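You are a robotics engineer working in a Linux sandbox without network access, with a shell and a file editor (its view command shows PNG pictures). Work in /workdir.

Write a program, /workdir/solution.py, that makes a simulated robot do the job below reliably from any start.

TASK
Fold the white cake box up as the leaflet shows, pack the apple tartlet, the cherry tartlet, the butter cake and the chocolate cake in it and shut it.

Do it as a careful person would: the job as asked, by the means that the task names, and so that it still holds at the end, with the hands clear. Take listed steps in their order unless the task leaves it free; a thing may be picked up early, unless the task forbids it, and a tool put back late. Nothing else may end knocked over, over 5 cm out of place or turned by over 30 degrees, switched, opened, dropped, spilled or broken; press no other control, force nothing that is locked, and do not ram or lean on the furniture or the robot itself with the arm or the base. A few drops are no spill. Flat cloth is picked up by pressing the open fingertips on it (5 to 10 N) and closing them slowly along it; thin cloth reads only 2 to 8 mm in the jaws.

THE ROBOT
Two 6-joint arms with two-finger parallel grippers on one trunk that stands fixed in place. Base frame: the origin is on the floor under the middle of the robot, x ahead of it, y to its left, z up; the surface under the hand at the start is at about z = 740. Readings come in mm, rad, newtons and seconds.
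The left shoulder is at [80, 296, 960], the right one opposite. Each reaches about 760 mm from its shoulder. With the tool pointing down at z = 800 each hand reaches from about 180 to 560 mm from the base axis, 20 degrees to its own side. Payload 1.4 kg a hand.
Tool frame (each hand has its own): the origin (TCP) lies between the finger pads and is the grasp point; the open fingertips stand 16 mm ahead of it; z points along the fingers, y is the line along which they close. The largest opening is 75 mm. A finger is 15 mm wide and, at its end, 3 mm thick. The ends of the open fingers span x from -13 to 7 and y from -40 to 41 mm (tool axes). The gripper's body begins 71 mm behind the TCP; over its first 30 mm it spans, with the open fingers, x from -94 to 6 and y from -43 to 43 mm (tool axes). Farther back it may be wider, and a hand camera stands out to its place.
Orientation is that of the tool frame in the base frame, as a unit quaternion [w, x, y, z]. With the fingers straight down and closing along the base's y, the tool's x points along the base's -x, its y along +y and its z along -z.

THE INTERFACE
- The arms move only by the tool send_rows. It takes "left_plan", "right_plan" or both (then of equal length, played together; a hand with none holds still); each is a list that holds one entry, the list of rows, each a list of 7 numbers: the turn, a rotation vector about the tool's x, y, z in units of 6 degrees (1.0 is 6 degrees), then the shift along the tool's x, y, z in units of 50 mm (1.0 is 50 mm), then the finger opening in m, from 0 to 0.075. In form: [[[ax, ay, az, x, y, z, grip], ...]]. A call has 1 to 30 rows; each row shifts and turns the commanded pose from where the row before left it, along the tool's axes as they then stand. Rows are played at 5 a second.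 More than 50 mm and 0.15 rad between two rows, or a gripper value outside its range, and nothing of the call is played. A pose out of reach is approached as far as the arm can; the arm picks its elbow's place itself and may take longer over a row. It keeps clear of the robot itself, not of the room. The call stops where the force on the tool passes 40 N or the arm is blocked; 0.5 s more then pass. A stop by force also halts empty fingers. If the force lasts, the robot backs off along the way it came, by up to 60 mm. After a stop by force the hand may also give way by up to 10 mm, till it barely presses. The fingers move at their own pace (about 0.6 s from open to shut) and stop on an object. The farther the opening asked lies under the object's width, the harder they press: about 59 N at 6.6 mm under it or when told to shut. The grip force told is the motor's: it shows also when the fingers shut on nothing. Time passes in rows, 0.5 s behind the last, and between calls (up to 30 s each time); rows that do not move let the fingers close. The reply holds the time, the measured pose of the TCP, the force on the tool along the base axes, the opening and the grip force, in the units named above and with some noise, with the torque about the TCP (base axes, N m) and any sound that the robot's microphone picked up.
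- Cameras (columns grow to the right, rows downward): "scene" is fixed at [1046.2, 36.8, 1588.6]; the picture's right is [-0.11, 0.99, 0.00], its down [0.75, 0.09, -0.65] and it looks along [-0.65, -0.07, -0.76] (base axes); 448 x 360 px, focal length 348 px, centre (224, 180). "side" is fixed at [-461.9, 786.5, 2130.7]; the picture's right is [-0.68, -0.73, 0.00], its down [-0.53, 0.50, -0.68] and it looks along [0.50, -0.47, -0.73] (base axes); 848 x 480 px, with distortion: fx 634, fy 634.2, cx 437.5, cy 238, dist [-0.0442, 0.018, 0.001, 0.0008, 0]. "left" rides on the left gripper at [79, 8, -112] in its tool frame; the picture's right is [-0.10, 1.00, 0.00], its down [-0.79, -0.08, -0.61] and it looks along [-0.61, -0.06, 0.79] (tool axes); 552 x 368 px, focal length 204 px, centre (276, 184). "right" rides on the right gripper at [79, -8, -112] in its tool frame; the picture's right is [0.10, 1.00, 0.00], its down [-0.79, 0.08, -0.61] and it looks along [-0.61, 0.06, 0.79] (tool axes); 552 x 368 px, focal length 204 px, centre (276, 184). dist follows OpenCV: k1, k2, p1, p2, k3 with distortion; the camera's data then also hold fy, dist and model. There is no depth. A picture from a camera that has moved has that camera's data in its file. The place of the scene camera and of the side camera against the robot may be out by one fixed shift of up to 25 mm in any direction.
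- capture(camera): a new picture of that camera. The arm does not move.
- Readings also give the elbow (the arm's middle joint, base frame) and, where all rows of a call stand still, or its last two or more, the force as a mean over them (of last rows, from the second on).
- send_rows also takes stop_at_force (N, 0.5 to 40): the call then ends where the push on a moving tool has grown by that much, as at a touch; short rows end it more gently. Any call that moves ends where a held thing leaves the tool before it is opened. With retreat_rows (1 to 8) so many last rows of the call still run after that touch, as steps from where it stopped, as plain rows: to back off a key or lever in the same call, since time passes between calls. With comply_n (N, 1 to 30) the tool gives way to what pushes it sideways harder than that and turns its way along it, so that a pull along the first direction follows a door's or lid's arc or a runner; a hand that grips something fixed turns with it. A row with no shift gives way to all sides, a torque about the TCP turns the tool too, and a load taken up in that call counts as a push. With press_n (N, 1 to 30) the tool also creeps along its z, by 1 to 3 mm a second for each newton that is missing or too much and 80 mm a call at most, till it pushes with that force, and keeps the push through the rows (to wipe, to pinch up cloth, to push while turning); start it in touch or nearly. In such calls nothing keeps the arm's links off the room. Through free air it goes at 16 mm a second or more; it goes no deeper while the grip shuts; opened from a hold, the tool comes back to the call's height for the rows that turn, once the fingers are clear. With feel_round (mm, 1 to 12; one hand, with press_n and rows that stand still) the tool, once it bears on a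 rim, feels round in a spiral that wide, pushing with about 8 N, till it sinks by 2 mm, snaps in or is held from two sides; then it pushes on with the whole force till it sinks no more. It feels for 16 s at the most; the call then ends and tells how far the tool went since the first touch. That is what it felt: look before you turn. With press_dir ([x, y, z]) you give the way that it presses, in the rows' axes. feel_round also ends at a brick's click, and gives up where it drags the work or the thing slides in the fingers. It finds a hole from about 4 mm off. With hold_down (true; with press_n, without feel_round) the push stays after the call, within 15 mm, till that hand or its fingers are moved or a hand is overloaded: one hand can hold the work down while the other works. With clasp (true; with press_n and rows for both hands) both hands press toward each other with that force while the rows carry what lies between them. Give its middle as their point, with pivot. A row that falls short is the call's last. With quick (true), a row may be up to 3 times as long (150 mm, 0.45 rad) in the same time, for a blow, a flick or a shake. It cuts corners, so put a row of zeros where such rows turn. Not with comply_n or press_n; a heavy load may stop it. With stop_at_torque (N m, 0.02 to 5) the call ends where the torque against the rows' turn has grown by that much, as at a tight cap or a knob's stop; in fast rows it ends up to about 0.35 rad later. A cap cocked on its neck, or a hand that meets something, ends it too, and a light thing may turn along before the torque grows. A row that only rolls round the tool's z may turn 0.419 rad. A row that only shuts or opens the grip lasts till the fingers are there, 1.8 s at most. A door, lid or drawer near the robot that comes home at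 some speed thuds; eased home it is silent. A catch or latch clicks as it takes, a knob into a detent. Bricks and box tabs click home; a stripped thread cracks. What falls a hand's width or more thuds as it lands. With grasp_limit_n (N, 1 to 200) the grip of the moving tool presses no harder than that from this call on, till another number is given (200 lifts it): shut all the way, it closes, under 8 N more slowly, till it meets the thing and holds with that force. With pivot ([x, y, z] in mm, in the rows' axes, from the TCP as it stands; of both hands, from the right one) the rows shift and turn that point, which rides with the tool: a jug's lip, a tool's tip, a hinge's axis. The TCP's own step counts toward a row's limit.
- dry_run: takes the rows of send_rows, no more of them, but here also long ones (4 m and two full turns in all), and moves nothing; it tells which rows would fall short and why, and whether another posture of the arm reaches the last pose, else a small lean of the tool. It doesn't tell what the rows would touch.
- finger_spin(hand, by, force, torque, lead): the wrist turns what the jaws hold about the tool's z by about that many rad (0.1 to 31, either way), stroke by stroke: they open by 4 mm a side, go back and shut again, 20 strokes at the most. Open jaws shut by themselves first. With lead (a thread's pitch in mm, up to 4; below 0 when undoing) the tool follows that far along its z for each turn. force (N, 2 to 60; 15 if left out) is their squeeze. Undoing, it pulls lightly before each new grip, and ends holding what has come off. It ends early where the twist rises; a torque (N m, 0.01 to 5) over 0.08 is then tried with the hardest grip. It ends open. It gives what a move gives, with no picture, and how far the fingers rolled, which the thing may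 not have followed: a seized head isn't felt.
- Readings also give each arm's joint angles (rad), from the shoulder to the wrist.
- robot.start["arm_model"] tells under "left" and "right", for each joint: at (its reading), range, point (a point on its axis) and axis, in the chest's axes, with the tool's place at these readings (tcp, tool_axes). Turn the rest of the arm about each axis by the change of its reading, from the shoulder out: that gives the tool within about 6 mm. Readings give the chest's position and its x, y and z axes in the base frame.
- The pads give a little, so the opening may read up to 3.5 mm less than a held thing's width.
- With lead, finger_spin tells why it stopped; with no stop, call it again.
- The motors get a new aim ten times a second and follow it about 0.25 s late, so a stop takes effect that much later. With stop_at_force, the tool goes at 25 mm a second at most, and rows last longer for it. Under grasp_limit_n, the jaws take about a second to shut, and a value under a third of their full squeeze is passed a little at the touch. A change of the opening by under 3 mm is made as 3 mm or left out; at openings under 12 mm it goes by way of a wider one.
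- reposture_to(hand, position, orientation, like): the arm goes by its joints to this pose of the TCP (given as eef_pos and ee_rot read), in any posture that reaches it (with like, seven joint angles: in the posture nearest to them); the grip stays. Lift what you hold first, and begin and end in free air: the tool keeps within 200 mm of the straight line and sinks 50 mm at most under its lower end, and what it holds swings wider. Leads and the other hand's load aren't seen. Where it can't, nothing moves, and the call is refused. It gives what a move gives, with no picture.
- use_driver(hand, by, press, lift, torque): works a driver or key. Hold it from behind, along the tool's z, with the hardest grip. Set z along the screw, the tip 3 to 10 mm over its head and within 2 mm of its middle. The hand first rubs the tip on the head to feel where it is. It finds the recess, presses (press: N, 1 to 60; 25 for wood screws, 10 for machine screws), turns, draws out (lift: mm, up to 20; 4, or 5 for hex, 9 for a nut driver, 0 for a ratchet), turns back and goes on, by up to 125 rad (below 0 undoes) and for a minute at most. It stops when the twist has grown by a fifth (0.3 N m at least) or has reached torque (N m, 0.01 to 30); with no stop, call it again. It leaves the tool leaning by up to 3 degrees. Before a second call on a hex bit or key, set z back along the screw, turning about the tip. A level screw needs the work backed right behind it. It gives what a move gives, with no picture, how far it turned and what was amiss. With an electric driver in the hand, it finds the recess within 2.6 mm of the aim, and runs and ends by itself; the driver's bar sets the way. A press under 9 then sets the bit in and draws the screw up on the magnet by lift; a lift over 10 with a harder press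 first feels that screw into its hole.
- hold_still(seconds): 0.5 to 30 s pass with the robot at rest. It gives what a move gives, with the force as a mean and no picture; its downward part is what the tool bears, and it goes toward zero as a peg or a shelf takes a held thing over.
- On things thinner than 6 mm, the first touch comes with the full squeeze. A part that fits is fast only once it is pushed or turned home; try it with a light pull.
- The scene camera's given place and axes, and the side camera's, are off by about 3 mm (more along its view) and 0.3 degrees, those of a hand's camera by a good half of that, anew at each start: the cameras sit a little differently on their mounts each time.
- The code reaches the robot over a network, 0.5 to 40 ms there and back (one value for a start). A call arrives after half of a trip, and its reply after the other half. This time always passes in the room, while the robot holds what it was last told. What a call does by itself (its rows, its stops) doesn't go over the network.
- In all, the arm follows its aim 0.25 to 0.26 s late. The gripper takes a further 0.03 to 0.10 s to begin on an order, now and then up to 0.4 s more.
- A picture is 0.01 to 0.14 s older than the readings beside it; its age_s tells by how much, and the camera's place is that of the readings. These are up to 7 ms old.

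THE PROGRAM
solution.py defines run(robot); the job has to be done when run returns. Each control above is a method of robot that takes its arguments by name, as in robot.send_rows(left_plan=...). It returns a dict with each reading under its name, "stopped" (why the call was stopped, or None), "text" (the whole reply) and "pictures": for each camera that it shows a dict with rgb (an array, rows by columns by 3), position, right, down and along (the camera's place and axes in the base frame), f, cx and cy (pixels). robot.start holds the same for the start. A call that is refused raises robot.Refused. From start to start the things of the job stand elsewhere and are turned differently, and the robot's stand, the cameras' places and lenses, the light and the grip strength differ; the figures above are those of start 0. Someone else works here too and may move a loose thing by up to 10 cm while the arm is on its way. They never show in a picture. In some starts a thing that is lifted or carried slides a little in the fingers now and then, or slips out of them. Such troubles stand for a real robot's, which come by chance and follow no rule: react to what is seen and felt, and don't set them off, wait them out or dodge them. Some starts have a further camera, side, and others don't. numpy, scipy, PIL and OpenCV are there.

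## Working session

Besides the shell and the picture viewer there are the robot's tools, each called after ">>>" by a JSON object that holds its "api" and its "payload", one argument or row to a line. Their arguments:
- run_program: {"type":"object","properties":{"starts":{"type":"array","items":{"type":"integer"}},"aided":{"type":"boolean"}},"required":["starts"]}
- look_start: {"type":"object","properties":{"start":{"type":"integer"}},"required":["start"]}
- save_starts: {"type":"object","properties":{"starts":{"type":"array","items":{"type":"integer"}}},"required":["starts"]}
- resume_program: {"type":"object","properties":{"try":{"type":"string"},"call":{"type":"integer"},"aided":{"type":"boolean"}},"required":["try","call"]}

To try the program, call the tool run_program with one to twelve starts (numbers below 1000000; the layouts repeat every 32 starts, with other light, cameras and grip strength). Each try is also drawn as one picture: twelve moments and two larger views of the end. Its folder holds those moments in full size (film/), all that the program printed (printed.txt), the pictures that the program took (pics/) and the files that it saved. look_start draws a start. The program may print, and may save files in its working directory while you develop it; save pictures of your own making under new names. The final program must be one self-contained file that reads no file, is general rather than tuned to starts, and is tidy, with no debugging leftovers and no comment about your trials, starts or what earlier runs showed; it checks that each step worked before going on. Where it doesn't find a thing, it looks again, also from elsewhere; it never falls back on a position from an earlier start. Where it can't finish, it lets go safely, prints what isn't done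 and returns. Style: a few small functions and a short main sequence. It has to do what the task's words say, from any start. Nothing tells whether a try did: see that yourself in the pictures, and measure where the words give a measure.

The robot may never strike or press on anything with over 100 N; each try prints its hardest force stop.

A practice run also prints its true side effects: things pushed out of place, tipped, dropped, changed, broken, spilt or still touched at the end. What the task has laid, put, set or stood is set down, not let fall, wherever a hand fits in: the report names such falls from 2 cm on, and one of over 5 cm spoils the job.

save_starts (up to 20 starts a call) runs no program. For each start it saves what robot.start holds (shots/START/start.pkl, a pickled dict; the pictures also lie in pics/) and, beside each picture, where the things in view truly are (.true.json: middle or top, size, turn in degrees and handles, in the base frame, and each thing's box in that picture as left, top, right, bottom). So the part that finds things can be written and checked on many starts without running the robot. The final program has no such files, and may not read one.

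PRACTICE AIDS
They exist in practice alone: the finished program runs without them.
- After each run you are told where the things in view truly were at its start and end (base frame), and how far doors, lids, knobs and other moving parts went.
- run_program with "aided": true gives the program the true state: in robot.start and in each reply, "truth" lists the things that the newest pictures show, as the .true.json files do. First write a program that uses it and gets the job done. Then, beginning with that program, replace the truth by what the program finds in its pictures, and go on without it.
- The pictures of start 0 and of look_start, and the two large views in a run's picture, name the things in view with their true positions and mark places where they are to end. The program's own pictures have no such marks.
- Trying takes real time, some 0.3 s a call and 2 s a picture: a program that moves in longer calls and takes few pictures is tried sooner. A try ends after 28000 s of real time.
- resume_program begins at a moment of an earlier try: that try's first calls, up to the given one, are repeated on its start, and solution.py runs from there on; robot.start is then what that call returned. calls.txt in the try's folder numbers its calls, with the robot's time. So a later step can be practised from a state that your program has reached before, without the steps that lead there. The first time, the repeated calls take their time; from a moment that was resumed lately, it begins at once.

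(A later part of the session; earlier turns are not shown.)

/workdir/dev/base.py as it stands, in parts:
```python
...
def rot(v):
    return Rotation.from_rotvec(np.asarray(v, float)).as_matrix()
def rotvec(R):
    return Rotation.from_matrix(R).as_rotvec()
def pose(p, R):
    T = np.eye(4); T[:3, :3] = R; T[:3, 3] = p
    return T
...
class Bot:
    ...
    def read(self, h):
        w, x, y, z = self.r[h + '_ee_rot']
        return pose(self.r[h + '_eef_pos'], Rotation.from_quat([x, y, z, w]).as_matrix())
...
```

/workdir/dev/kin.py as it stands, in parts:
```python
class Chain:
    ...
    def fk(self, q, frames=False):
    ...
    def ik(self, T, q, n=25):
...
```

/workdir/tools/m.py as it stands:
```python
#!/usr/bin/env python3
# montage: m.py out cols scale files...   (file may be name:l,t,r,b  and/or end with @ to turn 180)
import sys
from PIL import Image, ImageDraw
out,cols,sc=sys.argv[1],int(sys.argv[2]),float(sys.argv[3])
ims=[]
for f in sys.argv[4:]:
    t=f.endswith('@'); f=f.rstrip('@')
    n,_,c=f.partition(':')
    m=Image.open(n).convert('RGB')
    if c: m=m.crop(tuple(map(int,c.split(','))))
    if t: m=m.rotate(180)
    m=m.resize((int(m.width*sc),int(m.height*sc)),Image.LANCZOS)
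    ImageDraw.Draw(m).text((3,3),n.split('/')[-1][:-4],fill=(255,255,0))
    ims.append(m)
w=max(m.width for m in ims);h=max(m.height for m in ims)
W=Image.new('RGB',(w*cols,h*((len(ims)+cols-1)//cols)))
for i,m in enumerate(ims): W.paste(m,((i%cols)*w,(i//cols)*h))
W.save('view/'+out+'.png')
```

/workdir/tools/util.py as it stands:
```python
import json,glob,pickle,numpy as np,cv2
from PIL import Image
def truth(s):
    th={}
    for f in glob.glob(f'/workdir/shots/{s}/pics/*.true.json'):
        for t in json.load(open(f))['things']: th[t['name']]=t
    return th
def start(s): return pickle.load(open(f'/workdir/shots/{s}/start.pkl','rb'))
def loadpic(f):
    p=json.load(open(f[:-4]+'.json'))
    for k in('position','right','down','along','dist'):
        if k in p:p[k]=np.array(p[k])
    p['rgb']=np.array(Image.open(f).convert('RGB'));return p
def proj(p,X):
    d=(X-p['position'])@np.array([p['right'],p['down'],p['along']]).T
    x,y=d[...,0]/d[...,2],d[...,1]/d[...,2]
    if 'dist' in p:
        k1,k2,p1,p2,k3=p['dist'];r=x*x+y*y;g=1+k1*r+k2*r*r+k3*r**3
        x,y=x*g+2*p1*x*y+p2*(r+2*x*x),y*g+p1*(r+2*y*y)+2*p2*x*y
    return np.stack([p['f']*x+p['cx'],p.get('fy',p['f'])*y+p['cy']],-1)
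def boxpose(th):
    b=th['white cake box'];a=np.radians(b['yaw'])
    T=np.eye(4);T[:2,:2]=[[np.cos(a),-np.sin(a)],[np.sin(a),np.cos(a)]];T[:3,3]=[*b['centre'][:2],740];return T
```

```bash
cd /workdir; ls runs/005_start8 | head; cat > tools/an1.py <<'E'
import sys;sys.path.insert(0,'/workdir/tools')
from util import *
exec(open('/workdir/dev/base.py').read());exec(open('/workdir/dev/kin.py').read())
np.set_printoptions(precision=2)
for s in (8,20):
  log=pickle.load(open(f'/workdir/runs/005_start{s}/log.pkl','rb'));st=start(s)
  for h in('left','right'):
    ch=Chain(st,h);L=[l for l in log if l['h']==h]
    E=[];D=[];Q=[]
    for l in L:
        r=l['r'];q=np.array(r[h+'_joint angles'])[ch.keep];T,_=ch.fk(q)
        w,x,y,z=r[h+'_ee_rot'];R=Rotation.from_quat([x,y,z,w]).as_matrix()
        E.append(np.r_[T[:3,3]-r[h+'_eef_pos'],np.degrees(rotvec(T[:3,:3]@R.T))])
        qc,e=ch.ik(l['cmd'],q);qr,_=ch.ik(pose(r[h+'_eef_pos'],R),q);Q.append(qc);D.append(qr-qc)
    E=np.array(E);D=np.degrees(D);Q=np.degrees(Q)
    print(s,h,'fk err',E.mean(0),E.std(0))
    dq=np.diff(Q,axis=0,prepend=Q[:1])
    for j in range(6):
        a=D[dq[:,j]>2.5,j];c=D[dq[:,j]<-2.5,j]
        print('  j',j,'up %.2f %.2f dn %.2f %.2f'%(a.mean(),a.std(),c.mean(),c.std()), 'all range',D[:,j].min().round(2),D[:,j].max().round(2))
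    if s==8 and h=='left':
        for k in range(8,24):print(dq[k],D[k])
E
python3 tools/an1.py; head -20 runs/005_start8/calls.txt
```

```text
calls.txt
film
film.png
log.pkl
pics
printed.txt
solution.py
8 left fk err [-0.02 -0.22 -0.11  0.    0.   -0.01] [0.29 0.26 0.31 0.06 0.07 0.07]
  j 0 up -0.22 0.14 dn 0.15 0.12 all range -0.47 0.34
  j 1 up -0.50 0.34 dn 1.12 0.43 all range -1.02 1.96
  j 2 up -0.86 0.37 dn 0.21 0.61 all range -2.25 1.0
  j 3 up -0.34 0.41 dn 0.34 0.33 all range -0.97 1.21
  j 4 up -0.36 0.43 dn 0.43 0.17 all range -1.02 0.88
  j 5 up -0.38 0.19 dn 0.54 0.17 all range -0.91 0.79
[-11.41  -6.89  10.59  13.52 -36.43  33.8 ] [ 0.14  1.26 -0.92  0.62  0.44 -0.5 ]
[ 0.34  0.22 -0.3  -0.06  0.02  0.37] [-0.08  1.01 -0.55  0.57  0.42 -0.61]
[-0.06  0.29  0.21 -0.48 -0.01 -0.07] [-0.01  0.7  -0.52  0.32  0.38 -0.43]
[-1.64  0.43 -1.65  1.91 -0.09 -1.78] [ 0.2   0.33  0.26 -0.15  0.5   0.26]
[ 24.62 -32.05  42.91 -20.42  26.6   87.01] [ 0.08  0.48 -0.12 -0.79 -0.1  -0.25]
[ 0.39 -0.4   0.82 -0.4   0.08  0.38] [-0.22  0.7  -0.36 -0.31 -0.28 -0.3 ]
[-0.76  0.49  1.93 -2.47 -0.17 -0.75] [ 0.29  0.17 -0.28  0.18 -0.13  0.57]
[-2.35 -1.41  2.59 -1.33 -0.51 -2.3 ] [ 0.12  0.7  -0.41  0.27  0.38  0.44]
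[ -8.67  49.32 -81.39  34.81 -12.31  -4.72] [ 0.24 -0.6   0.19 -0.35  0.47  0.35]
[-0.36  0.38 -0.28 -0.04 -0.06 -0.36] [ 0.2  -0.86  0.46 -0.43  0.56  0.42]
[-0.24 -0.62  0.53  0.13 -0.04 -0.24] [ 0.16 -0.29 -0.06 -0.39  0.62  0.37]
[-0.98  3.26 -5.94  2.83 -0.17 -0.98] [ 0.08 -0.92  0.67 -0.66  0.45  0.32]
[  4.2  -14.33  35.16 -10.31  29.86 -37.19] [-0.29  1.02 -0.52  0.39 -0.42  0.43]
[ 0.16  0.95 -0.63 -0.26 -0.    0.17] [-0.33  0.24 -0.1   0.36 -0.32  0.33]
[-0.78  2.32 -3.21  0.61  0.01 -0.83] [ 0.06 -0.81  0.6  -0.19 -0.34  0.44]
[ 0.08  0.12 -2.6   2.51 -0.    0.09] [-0.04 -0.78  0.67 -0.49 -0.37  0.32]
8 right fk err [ 0.07 -0.22 -0.1  -0.    0.    0.  ] [0.29 0.29 0.33 0.06 0.06 0.06]
  j 0 up -1.53 5.47 dn 3.23 7.47 all range -15.27 15.34
  j 1 up 3.31 13.02 dn 15.98 13.39 all range -20.97 37.52
  j 2 up -13.30 24.97 dn -2.48 27.85 all range -65.49 46.68
  j 3 up -13.66 25.43 dn 0.64 21.85 all range -71.86 36.65
  j 4 up 7.22 9.40 dn 16.42 6.81 all range -8.89 28.29
  j 5 up 26.97 24.04 dn 35.88 8.82 all range -67.32 50.72
20 left fk err [-0.03 -0.08 -0.13 -0.   -0.    0.  ] [0.3  0.31 0.32 0.06 0.06 0.06]
  j 0 up -0.67 0.31 dn -0.54 0.36 all range -1.4 0.33
  j 1 up -1.50 1.36 dn 1.14 0.52 all range -7.02 1.93
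  j 2 up 3.01 1.83 dn 4.61 3.55 all range -1.46 17.44
  j 3 up -4.19 2.46 dn -2.91 1.83 all range -10.59 0.78
  j 4 up -0.48 0.39 dn 0.12 0.29 all range -1.02 0.62
  j 5 up -0.79 0.39 dn -0.20 0.39 all range -1.49 0.64
20 right fk err [-0.12 -0.07 -0.13 -0.02 -0.01 -0.01] [0.26 0.29 0.39 0.06 0.07 0.06]
  j 0 up 4.78 3.70 dn 5.35 4.34 all range -3.03 14.69
  j 1 up -9.43 19.96 dn 2.72 17.94 all range -54.74 40.66
  j 2 up -8.83 29.18 dn -1.52 27.09 all range -81.85 36.41
  j 3 up -15.10 23.16 dn -9.85 24.05 all range -52.58 44.98
  j 4 up 22.95 9.62 dn 24.32 12.03 all range -4.18 42.92
  j 5 up 3.66 36.97 dn 3.18 37.32 all range -79.08 38.9
1 1.6 s send_rows
2 3.5 s send_rows
3 3.6 s capture
4 4.3 s send_rows
5 5.3 s send_rows
6 6.4 s send_rows
7 10.2 s send_rows
8 10.2 s capture
9 11.0 s send_rows
10 11.7 s send_rows
11 12.4 s send_rows
12 15.0 s send_rows
13 15.1 s capture
14 15.8 s send_rows
15 16.6 s send_rows
16 17.3 s send_rows
17 20.1 s send_rows
18 20.1 s capture
19 20.9 s send_rows
20 22.0 s send_rows
```

```bash
cd /workdir; cat runs/005_start8/printed.txt | head; cat > tools/an2.py <<'E'
import sys;sys.path.insert(0,'/workdir/tools')
from util import *
exec(open('/workdir/dev/base.py').read());exec(open('/workdir/dev/kin.py').read())
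for s,h,n in ((8,'right',14),(20,'left',14),(20,'right',14)):
    log=pickle.load(open(f'/workdir/runs/005_start{s}/log.pkl','rb'));st=start(s)
    L=[l for l in log if l['h']==h]
    for l in L[:n*4:4]:
        r=l['r'];w,x,y,z=r[h+'_ee_rot'];R=Rotation.from_quat([x,y,z,w]).as_matrix()
        print(s,h,l['cmd'][:3,3],np.array(r[h+'_eef_pos'])-l['cmd'][:3,3],np.degrees(rotvec(R@l['cmd'][:3,:3].T)),[ (k,v) for k,v in r.items() if k not in st and 'allow' not in k])
E
python3 tools/an2.py | cut -c1-330
```

```text
8 right [284.6   1.5 858.8] [-0.5 -0.8  1.3] [ 0.9  0.2 -0.8] [('left_mean force', [1.19, -0.27, 0.35]), ('right_mean force', [-1.29, -2.06, -0.18])]
8 right [317.5 103.1 845.1] [ -7.4 -60.7  -1.8] [ -8.1 -12.2  74.3] [('right hand out of reach, approached as far as the arm can', 'row 7 (row 7: joint 4 at its end (1 is at the shoulder); short by 4.0 mm and 0.07 rad)')]
8 right [307.  -78.2 841.3] [ 30.5 105.8 -34.8] [  3.2 -15.3 -36.5] [('right hand out of reach, approached as far as the arm can', 'row 3 (row 3: joint 4 at its end (1 is at the shoulder); short by 10.0 mm and 0.105 rad)')]
8 right [375.5  74.3 848.9] [ 89.7  22.3 -15.1] [  1.5 -10.1 -28.5] [('right hand out of reach, approached as far as the arm can', "row 14 (row 14: the arm can't take that pose from this posture; short by 4.0 mm and 0.035 rad)")]
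8 right [436.9 105.7 852.8] [ 89.7 -15.2 -21.9] [ -0.4 -10.1 -29.1] [('left_mean force', [0.85, -0.01, 0.08]), ('right_mean force', [0.92, 1.01, -0.32])]
8 right [440.6 -62.4 886.5] [  4.7   6.8 -26.6] [ -0.1 -10.1 -29. ] [('left_mean force', [1.09, 0.06, 0.24]), ('right_mean force', [1.61, 1.23, -0.23])]
8 right [393.7  26.8 848.9] [ 59.7  15.5 -20.5] [  1.3 -10.5 -28.1] [('left_mean force', [1.31, 0.0, 0.34]), ('right_mean force', [-2.32, -2.31, -0.22])]
8 right [317.9 -38.5 899.4] [ 29.2  62.9 -42.2] [  1.8 -10.7 -29.2] [('left_mean force', [0.48, -0.18, 0.17]), ('right_mean force', [0.36, 1.08, 0.07])]
8 right [455.4  77.  851.5] [ 72.6 -22.4  -8.6] [  1.1 -10.2 -27.6] [('left_mean force', [0.66, 0.18, 0.17]), ('right_mean force', [-3.32, -2.96, -0.56])]
8 right [398.7  14.  816.4] [ 58.6   7.8 -33.7] [ -0.2 -10.9 -28. ] [('left_mean force', [0.12, -0.52, 0.15]), ('right_mean force', [1.56, 1.41, -0.96])]
8 right [ 468.  -104.2  883.9] [-20.9  -6.5 -31.1] [  0.4  -9.9 -27.8] [('left_mean force', [0.59, 0.04, -0.12]), ('right_mean force', [0.04, 0.0, -0.53])]
8 right [425.6  99.7 810.7] [101. -16. -10.] [  1.4 -11.1 -29.5] [('left_mean force', [0.0, -0.42, -0.11]), ('right_mean force', [-2.97, -2.1, 0.35])]
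8 right [409.8  30.1 810.5] [ 71.4  11.1 -29.3] [ 13.6  -8.9 -36.1] [('right hand out of reach, approached as far as the arm can', "row 8 (row 8: the arm can't take that pose from this posture; short by 5.0 mm and 0.122 rad)")]
8 right [279.9   0.1 832.7] [ 76.7  91.6 -49.5] [ 12.5  -9.  -35.1] [('left_mean force', [0.13, -0.04, -0.13]), ('right_mean force', [1.02, 2.11, -0.55])]
20 left [329.3  93.8 858.4] [0.9 0.7 3.3] [-0.3  0.3 -0. ] [('left_mean force', [-0.42, 0.55, 0.54]), ('right_mean force', [0.75, -0.04, 0.49])]
20 left [544.2  87.5 858.7] [-1.4  1.2  4.8] [ 0.2 -0.3  0.5] [('left_mean force', [-1.94, 1.27, -0.01]), ('right_mean force', [0.96, -0.08, 0.38])]
20 left [470.5 115.6 863.4] [ 1.8  1.7 -8.1] [ 0.7  0.4 -0.7] [('left_mean force', [3.58, -1.38, -0.11]), ('right_mean force', [0.41, 0.34, 0.35])]
20 left [324.6  70.1 874.8] [ 1.   1.3 -2.5] [ 0.3  0.6 -0. ] [('left_mean force', [1.45, -0.93, -0.47]), ('right_mean force', [0.82, 0.01, 0.38])]
20 left [382.3  95.9 872.8] [0.5 2.4 1.8] [ 0.  -0.6  0.6] [('left_mean force', [-2.07, 0.56, -0.29]), ('right_mean force', [1.06, 0.24, 0.03])]
20 left [369.7  -9.6 838.3] [-0.2  1.2 -7.8] [0.5 1.  0.1] [('left_mean force', [1.87, -1.2, -0.32]), ('right_mean force', [0.64, -0.04, 0.25])]
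20 left [372.  -42.8 855.5] [ 0.2  2.8 -6.2] [ 0.8  0.6 -0.1] [('left_mean force', [1.36, -1.44, -0.24]), ('right_mean force', [0.47, 0.28, 0.32])]
20 left [438.9 -68.3 854.4] [ 1.2 -0.4  6.3] [-0.2 -1.2 -0.3] [('left_mean force', [-3.33, 2.6, -0.42]), ('right_mean force', [0.53, 0.21, 0.39])]
20 left [462.2 117.5 875.9] [ -1.7   7.1 -24.6] [-0.   0.9  0.2] [('left_mean force', [2.22, -1.48, -0.09]), ('right_mean force', [0.62, -0.25, 0.25])]
20 left [478.2  53.5 824.3] [ 1.2  4.1 -7.8] [-0.1 -1.5 -0.6] [('left_mean force', [-0.33, -0.6, 0.9]), ('right_mean force', [0.77, 0.17, -0.04])]
20 left [330.8  22.5 871.7] [ -0.3   7.5 -13.9] [-0.4 -0.3  0. ] [('left_mean force', [-1.63, 1.83, 0.2]), ('right_mean force', [0.63, 0.19, 0.16])]
20 left [401.  120.4 847.7] [ -2.2   9.  -18.4] [0.4 0.1 0.3] [('left_mean force', [-0.37, -0.03, -0.54]), ('right_mean force', [0.45, 0.01, 0.45])]
20 left [533.5  75.5 872.4] [ -2.4   9.6 -14.3] [-1.   0.2  1. ] [('left_mean force', [-1.76, 1.59, 0.06]), ('right_mean force', [0.41, 0.21, 0.15])]
20 left [451.2  37.8 848.2] [ -5.5   7.4 -23.9] [ 1.1  0.8 -0.6] [('left_mean force', [1.96, -1.42, -0.71]), ('right_mean force', [0.46, -0.08, 0.19])]
20 right [349.9  43.4 881.9] [2.6 0.9 4.8] [ 0.6  0.  -0.6] [('left_mean force', [1.2, 0.0, 0.38]), ('right_mean force', [-2.22, -2.65, 0.19])]
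20 right [434.1   6.8 859. ] [-0.2  3.8  2. ] [ 0.8 -0.1 -0.1] [('left_mean force', [1.36, -0.08, 0.26]), ('right_mean force', [-1.65, -1.88, -0.02])]
20 right [356.7 117.6 848.9] [  57.2 -105.5   21.3] [-25.3 -17.3  67. ] [('right hand out of reach, approached as far as the arm can', 'row 4 (row 4: joint 4 at its end (1 is at the shoulder); short by 7.0 mm and 0.07 rad)')]
20 right [412.1 -35.  816.8] [158.1  42.9  86.5] [-24.8 -15.7  67.1] [('left_mean force', [0.97, -0.23, 0.6]), ('right_mean force', [1.63, 1.54, -0.32])]
20 right [425.5 -47.9 858.9] [143.4  70.1  82.6] [-25.6 -15.7  66.6] [('left_mean force', [0.93, -0.28, 0.15]), ('right_mean force', [-0.58, -0.5, -0.73])]
20 right [470.8 104.3 846.1] [ 0.5  6.6 33.8] [-25.1 -17.6  66.6] [('left_mean force', [0.94, -0.15, -0.17]), ('right_mean force', [0.91, 0.87, 0.32])]
20 right [393.7   4.4 827.1] [111.5  59.4  62.5] [-25.  -23.5  63.5] [('right hand out of reach, approached as far as the arm can', "row 2 (row 2: the arm can't take that pose from this posture; short by 9.0 mm and 0.017 rad)")]
20 right [478.2 -58.3 885.4] [ 51.9 117.6  27.9] [-30.1 -15.5  56.6] [('right hand out of reach, approached as far as the arm can', "row 2 (row 2: the arm can't take that pose from this posture; short by 6.0 mm and 0.017 rad)")]
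20 right [401.5 -63.4 822. ] [103.3 129.6  90.6] [-10.6 -21.7 -13.1] [('right hand out of reach, approached as far as the arm can', "row 2 (row 2: the arm can't take that pose from this posture; short by 4.0 mm and 0.07 rad)")]
20 right [389.2 -62.8 819.7] [105.  125.2  78.4] [-11.4 -20.5 -12.8] [('left_mean force', [0.31, -0.08, 0.18]), ('right_mean force', [0.52, -0.06, 0.33])]
20 right [367.3   8.9 811.4] [123.3  72.9  91.2] [ 13.8 -34.6 -31.6] [('right hand out of reach, approached as far as the arm can', "row 4 (row 4: the arm can't take that pose from this posture; short by 11.0 mm and 0.105 rad)")]
20 right [448.1  72.9 820.3] [115.4  21.  132.7] [ 12.7 -33.  -30.2] [('left_mean force', [0.41, 0.02, -0.03]), ('right_mean force', [1.22, 1.14, 0.14])]
20 right [542.9 -29.1 838.5] [ 35.3 -13.5 139.6] [ 12.4 -33.3 -30.9] [('left_mean force', [0.4, -0.14, 0.18]), ('right_mean force', [1.64, 1.87, 0.35])]
20 right [503.9 -59.9 830.3] [ 41.9  12.7 111.3] [ 12.7 -33.7 -30.3] [('left_mean force', [0.12, 0.19, -0.02]), ('right_mean force', [2.01, 1.39, 0.08])]
```

```bash
cd /workdir; cat > tools/an2.py <<'E'
import sys;sys.path.insert(0,'/workdir/tools')
from util import *
exec(open('/workdir/dev/base.py').read());exec(open('/workdir/dev/kin.py').read())
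for s,h,n in ((20,'left',14),):
    log=pickle.load(open(f'/workdir/runs/005_start{s}/log.pkl','rb'));st=start(s)
    L=[l for l in log if l['h']==h]
    for l in L[26:36]:
        r=l['r'];w,x,y,z=r[h+'_ee_rot'];R=Rotation.from_quat([x,y,z,w]).as_matrix()
        print(s,h,l['cmd'][:3,3],np.array(r[h+'_eef_pos'])-l['cmd'][:3,3],np.degrees(r[h+'_joint angles']).round(),[ (k,v) for k,v in r.items() if k not in st and 'allow' not in k and 'mean' not in k])
E
python3 tools/an2.py | cut -c1-330
```

```text
20 left [376.  -42.4 847.9] [1.3 0.1 2.1] [48. 30.  0. 99. 20. 94.  7.] []
20 left [386.  -49.5 835.2] [-3.5  2.5  0.8] [48. 34.  0. 97. 19. 94.  7.] []
20 left [438.9 -68.3 854.4] [ 1.2 -0.4  6.3] [42. 63.  0. 35. 67. 91. 27.] []
20 left [441.4 -70.  850.9] [0.1 0.4 5.6] [42. 65.  0. 34. 68. 91. 27.] []
20 left [445.2 -62.1 853.9] [ 0.  -0.9 -0.2] [41. 65.  0. 34. 68. 91. 26.] []
20 left [447.1 -73.3 888.3] [ -0.8   9.1 -16.9] [41. 70.  0. 19. 77. 91. 26.] [('left hand out of reach, approached as far as the arm can', "row 2 (row 2: the arm can't take that pose from this posture; short by 17.0 mm and 0.0 rad)")]
20 left [462.2 117.5 875.9] [ -1.7   7.1 -24.6] [ 29.  41.   0.  79.  49. 104.   1.] []
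20 left [459.  118.6 873.9] [ -3.6   8.1 -25.6] [ 29.  40.   0.  81.  48. 104.   1.] []
20 left [458.8 111.  885.1] [ -3.   12.8 -28.9] [ 29.  40.   0.  79.  51. 104.   1.] []
20 left [447.2 107.5 891.1] [  1.9   8.  -22.3] [ 31.  38.   0.  80.  51. 105.   2.] []
```

```bash
cd /workdir; ls runs/005_start8/pics/*left.png | head -8; F=($(ls runs/005_start8/pics/*left.png)); G=($(ls runs/005_start20/pics/*left.png)); tools/m.py a 3 1.1 ${F[2]} ${F[4]} ${F[7]} ${G[3]} ${G[6]} ${G[10]}
```

```text
runs/005_start8/pics/000_left.png
runs/005_start8/pics/003_left.png
runs/005_start8/pics/009_left.png
runs/005_start8/pics/015_left.png
runs/005_start8/pics/021_left.png
runs/005_start8/pics/027_left.png
runs/005_start8/pics/033_left.png
runs/005_start8/pics/039_left.png
```

View /workdir/view/a.png

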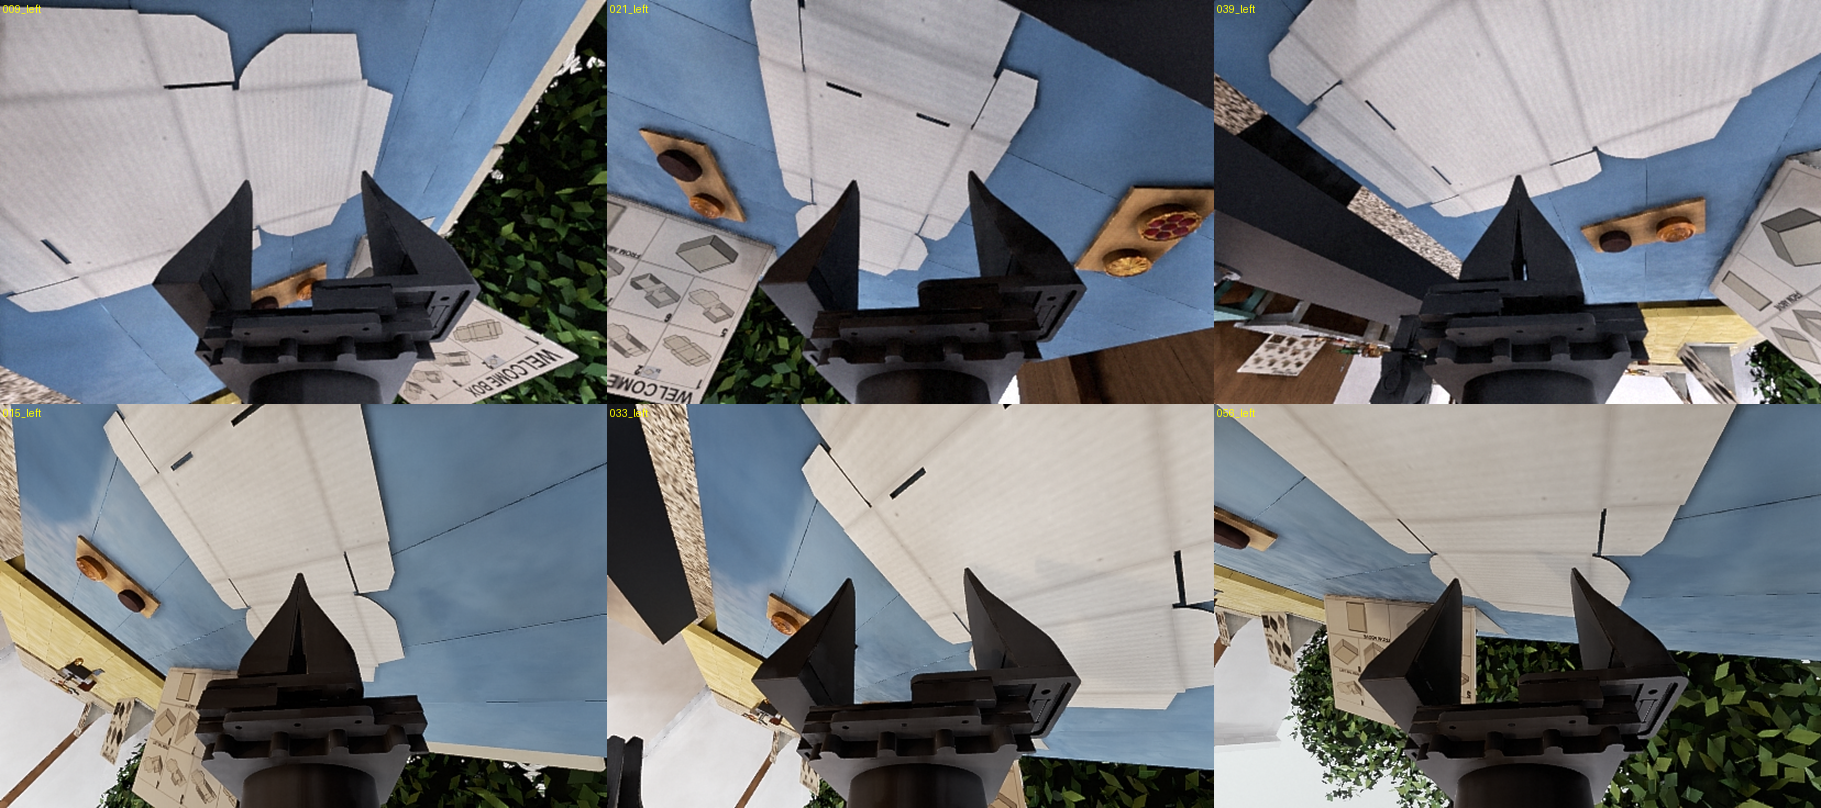

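```bash
cd /workdir; cat > dev/vis.py <<'E'
TABLE = 740.0
def mirrored(half):
    return half + [(-x, y) for x, y in half[::-1]]
PANELS = {
    'floor': (None, None, None, mirrored([(86.5, -74), (86.5, 74)])),
    'front': ('floor', (0, -74), (-1, 0), mirrored([(86.5, -121), (86.5, -74)])),
    'top': ('front', (0, -121), (-1, 0), mirrored([(83.5, -128), (83.5, -121)])),
    'inner': ('top', (0, -128), (-1, 0), mirrored([(30, -171.5), (31, -174.3), (64, -174.3), (65, -171.5), (82, -171.5), (83.5, -128)])),
    'back': ('floor', (0, 74), (1, 0), mirrored([(86.5, 74), (86.5, 120.7)])),
    'lid': ('back', (0, 120.7), (1, 0), mirrored([(82, 120.7), (82, 259)])),
    'flap': ('lid', (0, 259), (1, 0), mirrored([(77, 259), (67, 297.5)])),
}
for s, n in ((1, 'R'), (-1, 'L')):
    flip = lambda pts: [(s * x, y) for x, y in pts][::s]
    PANELS['side' + n] = ('floor', (s * 86.5, 0), (0, -s), flip([(86.5, -70.7), (134, -70.7), (134, 70.7), (86.5, 70.7)]))
    PANELS['fear' + n] = ('side' + n, (0, -70.7), (-1, 0), flip([(88.5, -129.3), (122, -129.3), (132, -111), (132.5, -70.7), (88.5, -70.7)]))
    PANELS['bear' + n] = ('side' + n, (0, 70.7), (1, 0), flip([(89, 70.7), (132.5, 70.7), (132, 105), (122, 123.3), (89, 123.3)]))
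    PANELS['wing' + n] = ('lid', (s * 82, 0), (0, -s), flip([(82, 125), (98, 134), (111, 150), (121.5, 170), (121.5, 237), (82, 252)]))
SLOTS = [[(s * 47.5 + a, -67 + b) for a, b in ((-18.3, -2.2), (-18.3, 2.2), (18.3, 2.2), (18.3, -2.2))] for s in (1, -1)]

def apply(T, X):
    return np.asarray(X) @ T[:3, :3].T + T[:3, 3]
def panel_poses(angles):
    out = {'floor': pose([0, 0, 1.5], np.eye(3))}
    for name, (parent, at, axis, _) in PANELS.items():
        if parent:
            R = rot(np.radians(angles.get(name, 0)) * np.array([*axis, 0.0]))
            out[name] = out[parent] @ pose((np.eye(3) - R) @ [*at, 0], R)
    return out
def camera_pose(pic):
    return pose(pic['position'], Rotation.from_matrix(np.array([pic['right'], pic['down'], pic['along']]).T).as_matrix())
def pixels(pic, d):
    z = np.maximum(d[..., 2], 5.0)
    x, y = d[..., 0] / z, d[..., 1] / z
    if 'dist' in pic:
        k1, k2, p1, p2, k3 = pic['dist']
        r = np.minimum(x * x + y * y, 3.0)
        g = 1 + k1 * r + k2 * r * r + k3 * r ** 3
        x, y = x * g + 2 * p1 * x * y + p2 * (r + 2 * x * x), y * g + p1 * (r + 2 * y * y) + 2 * p2 * x * y
    return np.stack([pic['f'] * x + pic['cx'] - 0.5, pic.get('fy', pic['f']) * y + pic['cy'] - 0.5], -1)
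def rim(outline, step=4.0):
    pts, outs = [], []
    P = np.array(outline, float)
    for a, b in zip(P, np.roll(P, -1, 0)):
        n = int(np.linalg.norm(b - a) / step)
        for k in range(n):
            pts.append([*(a + (b - a) * (k + 0.5) / n), 0])
            outs.append([*((b - a) / np.linalg.norm(b - a)), 0])
    return np.array(pts), np.array(outs)
RIMS = {n: rim(p[3]) for n, p in PANELS.items()}
RIMS['floor'] = tuple(np.vstack(z) for z in zip(RIMS['floor'], *map(rim, SLOTS)))
def sample(img, uv):
    uv = uv.astype(np.float32)
    return cv2.remap(img, uv[..., 0], uv[..., 1], cv2.INTER_LINEAR, borderMode=cv2.BORDER_REPLICATE)
def silhouette(pic, V, angles):
    """Mask of the box seen by a camera; V takes box coordinates to the camera's."""
    mask = np.zeros(pic['rgb'].shape[:2], np.uint8)
    for name, T in panel_poses(angles).items():
        for z in (-1.5, 0, 1.5):
            rings = [PANELS[name][3]] + (SLOTS if name == 'floor' else [])
            polys = [np.clip(pixels(pic, apply(V @ T, [(x, y, z) for x, y in r])), -2e4, 2e4) for r in rings]
            cv2.fillPoly(mask, [np.int32(p * 8) for p in polys], 255, shift=3)
    return mask
def outline_points(pic, V, angles):
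    """Points of the panels' rims that lie on the box's silhouette: panel, place in it, outward direction in the picture."""
    mask = silhouette(pic, V, angles)
    h, w = mask.shape
    found = []
    for name, T in panel_poses(angles).items():
        P, along = RIMS[name]
        for z in (1.5, -1.5):
            X = P + [0, 0, z]
            d = apply(V @ T, X)
            uv = pixels(pic, d)
            t = pixels(pic, apply(V @ T, X + along)) - uv
            t /= np.linalg.norm(t, axis=1)[:, None] + 1e-9
            n = np.c_[t[:, 1], -t[:, 0]]
            n *= np.sign(np.sum(n * (uv - pixels(pic, apply(V @ T, X - np.cross(along, [0, 0, 1]) - [0, 0, 0.0]))), 1))[:, None]
            other = pixels(pic, apply(V @ T, P - [0, 0, z]))
            ok = (d[:, 2] > 30) & np.all((uv > 4) & (uv < [w - 5, h - 5]), 1) & (np.sum(n * (uv - other), 1) >= 0)
            ok &= sample(mask, (uv + 2.2 * n)[None])[0] < 60
            if ok.any():
                found.append((name, X[ok], n[ok], z))
    return found
def find_edges(img, uv, n, reach):
    """Offset along each normal of the best step from white card to blue table, and whether there is one."""
    t = np.arange(-reach - 3, reach + 3.01, 0.5)
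    c = sample(img, uv[:, None] + n[:, None] * t[None, :, None])
    inner, outer = c[:, :-12], c[:, 12:]
    blue = lambda v: np.log((v[..., 2] + 8) / (v[..., 0] + 8))
    slope = c[:, 5:-7, 0] - c[:, 7:-5, 0]
    ok = (blue(outer) - blue(inner) > 0.15) & (inner[..., 0] > 1.15 * outer[..., 0]) & (outer[..., 2] > 0.25 * inner[..., 2]) & (inner[..., 2] > 0.75 * inner[..., 0]) & (inner[..., 0] > 60)
    score = np.where(ok, slope, 0) * (1 - 0.5 * (t[6:-6] / reach) ** 2)
    k = np.clip(score.argmax(1), 1, score.shape[1] - 2)
    i = np.arange(len(k))
    a, b, d = slope[i, k - 1], slope[i, k], slope[i, k + 1]
    fine = np.clip(0.25 * (a - d) / np.minimum(a - 2 * b + d, -1e-3), -0.5, 0.5)
    return t[6 + k] + fine, score[i, k] > 6
def nudge(T, v):
    return T @ pose(v[:3], rot(np.radians(v[3:6])))
def fit_camera(pic, C, angles, free=(), spread=(8, 3), reaches=(24, 16, 10, 6, 4, 3)):
    """Camera pose in box coordinates (and the free hinge angles) that lays the model's outline on the picture's."""
    img = cv2.GaussianBlur(pic['rgb'].astype(np.float32), (0, 0), 0.7)
    prior = 1 / np.r_[[spread[0]] * 3, [spread[1]] * 3, [20] * len(free)]
    x = np.zeros(len(prior))
    state = lambda x: (np.linalg.inv(nudge(C, x)), {**angles, **{n: angles.get(n, 0) + a for n, a in zip(free, x[6:])}})
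    for reach in reaches:
        pts = outline_points(pic, *state(x))
        if not pts: return None
        def where(x):
            V, a = state(x); Ts = panel_poses(a)
            return np.vstack([pixels(pic, apply(V @ Ts[name], X)) for name, X, _, _ in pts])
        n = np.vstack([p[2] for p in pts]); uv = where(x)
        off, ok = find_edges(img, uv, n, reach)
        if ok.sum() < 20: return None
        J = np.stack([np.sum((where(x + 0.05 * e) - uv) * n, 1) / 0.05 for e in np.eye(len(x))], 1)
        dx = np.zeros(len(x))
        for k in range(8):
            r = off - J @ dx
            w = ok / (1 + (r / max(0.6, reach / (2 + k))) ** 2)
            H = (J.T * w) @ J * 0.3 + np.diag(prior ** 2)
            dx = np.linalg.solve(H, (J.T * w) @ off * 0.3 - prior ** 2 * x)
        x = x + dx
    r = off - J @ dx
    return dict(C=nudge(C, x), angles=state(x)[1], H=H, x=x, good=int(np.sum(ok & (np.abs(r) < 1))), seen=int(ok.sum()), all=len(ok), pts=pts, r=r, ok=ok, uv=where(x))
E
cat > tools/an3.py <<'E'
import sys,time;sys.path.insert(0,'/workdir/tools')
from util import *
for f in('base','kin','vis'):exec(open(f'/workdir/dev/{f}.py').read())
import collections
out=[];res=collections.defaultdict(list)
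for s in (8,20):
  log=pickle.load(open(f'/workdir/runs/005_start{s}/log.pkl','rb'));B=boxpose(truth(s))
  for h in('left','right'):
    fs=sorted(glob.glob(f'/workdir/runs/005_start{s}/pics/*{h}.png'))[1:]
    L=[l for l in log if l['h']==h and 'pic' in l]
    for f,l in zip(fs,L):
        p=loadpic(f);t=time.time()
        C=np.linalg.inv(B)@camera_pose(p)
        r=fit_camera(p,C,{})
        if r is None: print(f,'none');continue
        r=dict(r,x0=r['x']);r2=fit_camera(p,r['C'],{},spread=(30,10),reaches=(4,3,3))
        if r2 is None: continue
        if len(out)%6==0:print(s,h,f[-12:],r['good'],r['seen'],r['all'],r['x'],r2['x'],np.sqrt(np.diag(np.linalg.inv(r2['H']))),round(time.time()-t,2))
        out.append(dict(s=s,h=h,l=l,C=r2['C'],H=r2['H'],good=r2['good'],seen=r2['seen'],f=f,Cread=camera_pose(p)))
        i=0;V=np.linalg.inv(r2['C'])
        if r2['good']>0.7*r2['seen']:
          for name,X,n,z in r2['pts']:
            for k in range(len(X)):
                if r2['ok'][i] and abs(r2['r'][i])<2.5:
                    d=apply(V,X[k]+[0,0,1.5]);res[(name,z,round(X[k][0]),round(X[k][1]))].append(r2['r'][i]*d[2]/p['f'])
                i+=1
pickle.dump(out,open('/workdir/view/cal.pkl','wb'))
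im=np.zeros((1040,1280,3),'uint8')
for (name,z,x,y),v in res.items():
    m=np.median(v);c=(255,int(255-min(255,m*150)),int(255-min(255,m*150))) if m>0 else (int(255+max(-255,m*150)),int(255+max(-255,m*150)),255)
    cv2.circle(im,(int(x*2+320+(640 if z<0 else 0)),int(640-y*2)),4,c,-1)
Image.fromarray(im).save('/workdir/view/a.png')
print(np.median(np.concatenate([v for k,v in res.items() if k[1]>0])),np.median(np.concatenate([v for k,v in res.items() if k[1]<0])))
E
python3 tools/an3.py
```

```text
8 left 003_left.png 202 208 305 [ 3.6  4.5 -0.1  2.   0.6  2.5] [ 0.1  0.1  0.   0.  -0.   0. ] [2.5 0.9 1.2 0.2 0.4 0.3] 0.11
8 left 039_left.png 207 213 222 [  1.  -11.1  -7.2  -0.   -1.9  -0.7] [ 0.1 -0.6 -0.2 -0.1 -0.   0. ] [3.1 1.3 0.8 0.3 0.4 0.2] 0.1
8 left 075_left.png 297 310 355 [ 1.7 -9.3 -3.5 -0.7 -2.1 -0.3] [ 0.3 -0.4  0.1 -0.1 -0.  -0. ] [1.2 1.3 0.4 0.2 0.1 0.1] 0.11
8 left 110_left.png 256 259 356 [11.3 -4.9 -2.5  1.9 -1.9  0.3] [ 0.2  0.1  0.   0.  -0.   0. ] [0.7 1.2 0.3 0.2 0.1 0.1] 0.11
8 left 145_left.png 192 203 316 [ 1.7  7.6 -2.2  2.1  0.1  1.3] [ 0.  0. -0.  0. -0.  0.] [2.  0.8 1.1 0.1 0.3 0.2] 0.11
8 right 81_right.png 150 167 235 [-8.8  9.5  7.8  1.   0.7 -5.4] [-3.8  1.9  0.5  0.4  0.6  0.1] [3.2 2.2 0.7 0.4 0.5 0.2] 0.1
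8 right 14_right.png 159 168 184 [ 0.2 -6.  -1.2 -2.3  1.5 -4.8] [ 0.2 -0.1 -0.1 -0.  -0.  -0. ] [2.1 0.7 0.9 0.2 0.4 0.2] 0.09
8 right 47_right.png 104 116 142 [-0.6 -0.9 -0.1 -1.2  1.1 -5. ] [-1.7 -1.4 -1.2 -0.3  0.4  0. ] [4.7 3.5 2.5 0.8 1.1 0.2] 0.1
8 right 79_right.png 215 217 238 [-3.4 -6.7 -2.7 -2.6  2.3 -4.7] [ 0.2 -0.3 -0.3 -0.  -0.  -0. ] [1.8 1.  1.3 0.1 0.3 0.2] 0.11
8 right 11_right.png 142 151 165 [-10.4  -4.2  -4.4  -0.9   3.9  -1.9] [-4.2 -1.3  0.7 -0.3  0.9  0. ] [3.3 1.9 1.7 0.5 0.7 0.1] 0.1
20 left 003_left.png 204 216 304 [-5.8  7.   2.4  0.5  5.  -1. ] [-0.5 -0.  -0.2 -0.   0.1  0.1] [1.6 0.9 0.9 0.2 0.2 0.2] 0.11
20 left 039_left.png 216 217 220 [-2.   0.8 -6.8  3.   3.8 -2.3] [-0.  -0.  -0.1  0.  -0.   0. ] [1.7 0.9 1.2 0.2 0.3 0.2] 0.1
20 left 074_left.png 259 274 355 [-10.   -1.9  -2.6   1.1   0.6  -4.7] [-0.2  0.  -0.  -0.   0.  -0. ] [1.1 1.3 0.4 0.2 0.1 0.1] 0.11
20 left 109_left.png 159 162 215 [-6.   0.6 -4.6  3.   2.3 -3.1] [-0.4  0.3 -0.6  0.   0.1  0. ] [1.2 1.6 1.6 0.3 0.2 0.2] 0.1
20 left 144_left.png 165 166 169 [-4.5  0.3 -2.1  2.3  3.7 -2.5] [-1.1  1.  -0.9  0.1  0.2  0.1] [1.9 1.9 1.8 0.3 0.4 0.2] 0.1
20 right 81_right.png 199 216 280 [ 2.2 -1.8 -0.1  0.4 -1.4  0.2] [ 0.7 -0.4  0.1 -0.1 -0.1 -0. ] [2.  2.  0.8 0.4 0.3 0.1] 0.11
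20 right 13_right.png 138 145 166 [ 5.3 -0.9 -0.1  0.6 -1.   0.1] [ 5.7  0.1 -1.  -0.  -0.9 -0.2] [4.4 2.9 2.6 0.7 0.7 0.2] 0.09
20 right 46_right.png 206 220 226 [ 5.7  5.3 -3.   0.9 -0.7  0.4] [-0.6  1.8 -0.1  0.2  0.1 -0.1] [3.4 3.1 1.4 0.4 0.6 0.2] 0.1
/workdir/runs/005_start20/pics/262_right.png none
20 right 84_right.png 157 162 162 [ 0.4  0.5 -3.8 -0.7 -0.2  1.1] [ 0.1  0.3 -0.1  0.  -0.   0. ] [2.6 3.9 1.4 0.5 0.4 0.3] 0.09
/workdir/runs/005_start20/pics/300_right.png none
/workdir/runs/005_start20/pics/310_right.png none
/workdir/runs/005_start20/pics/326_right.png none
20 right 32_right.png 159 161 209 [-1.1 -3.2 -2.  -0.8 -0.3  0.8] [ 0.1 -0.7 -0.3 -0.1 -0.  -0.1] [3.1 3.6 1.1 0.6 0.5 0.4] 0.1
0.007166323531275286 -0.028580223618576147
```

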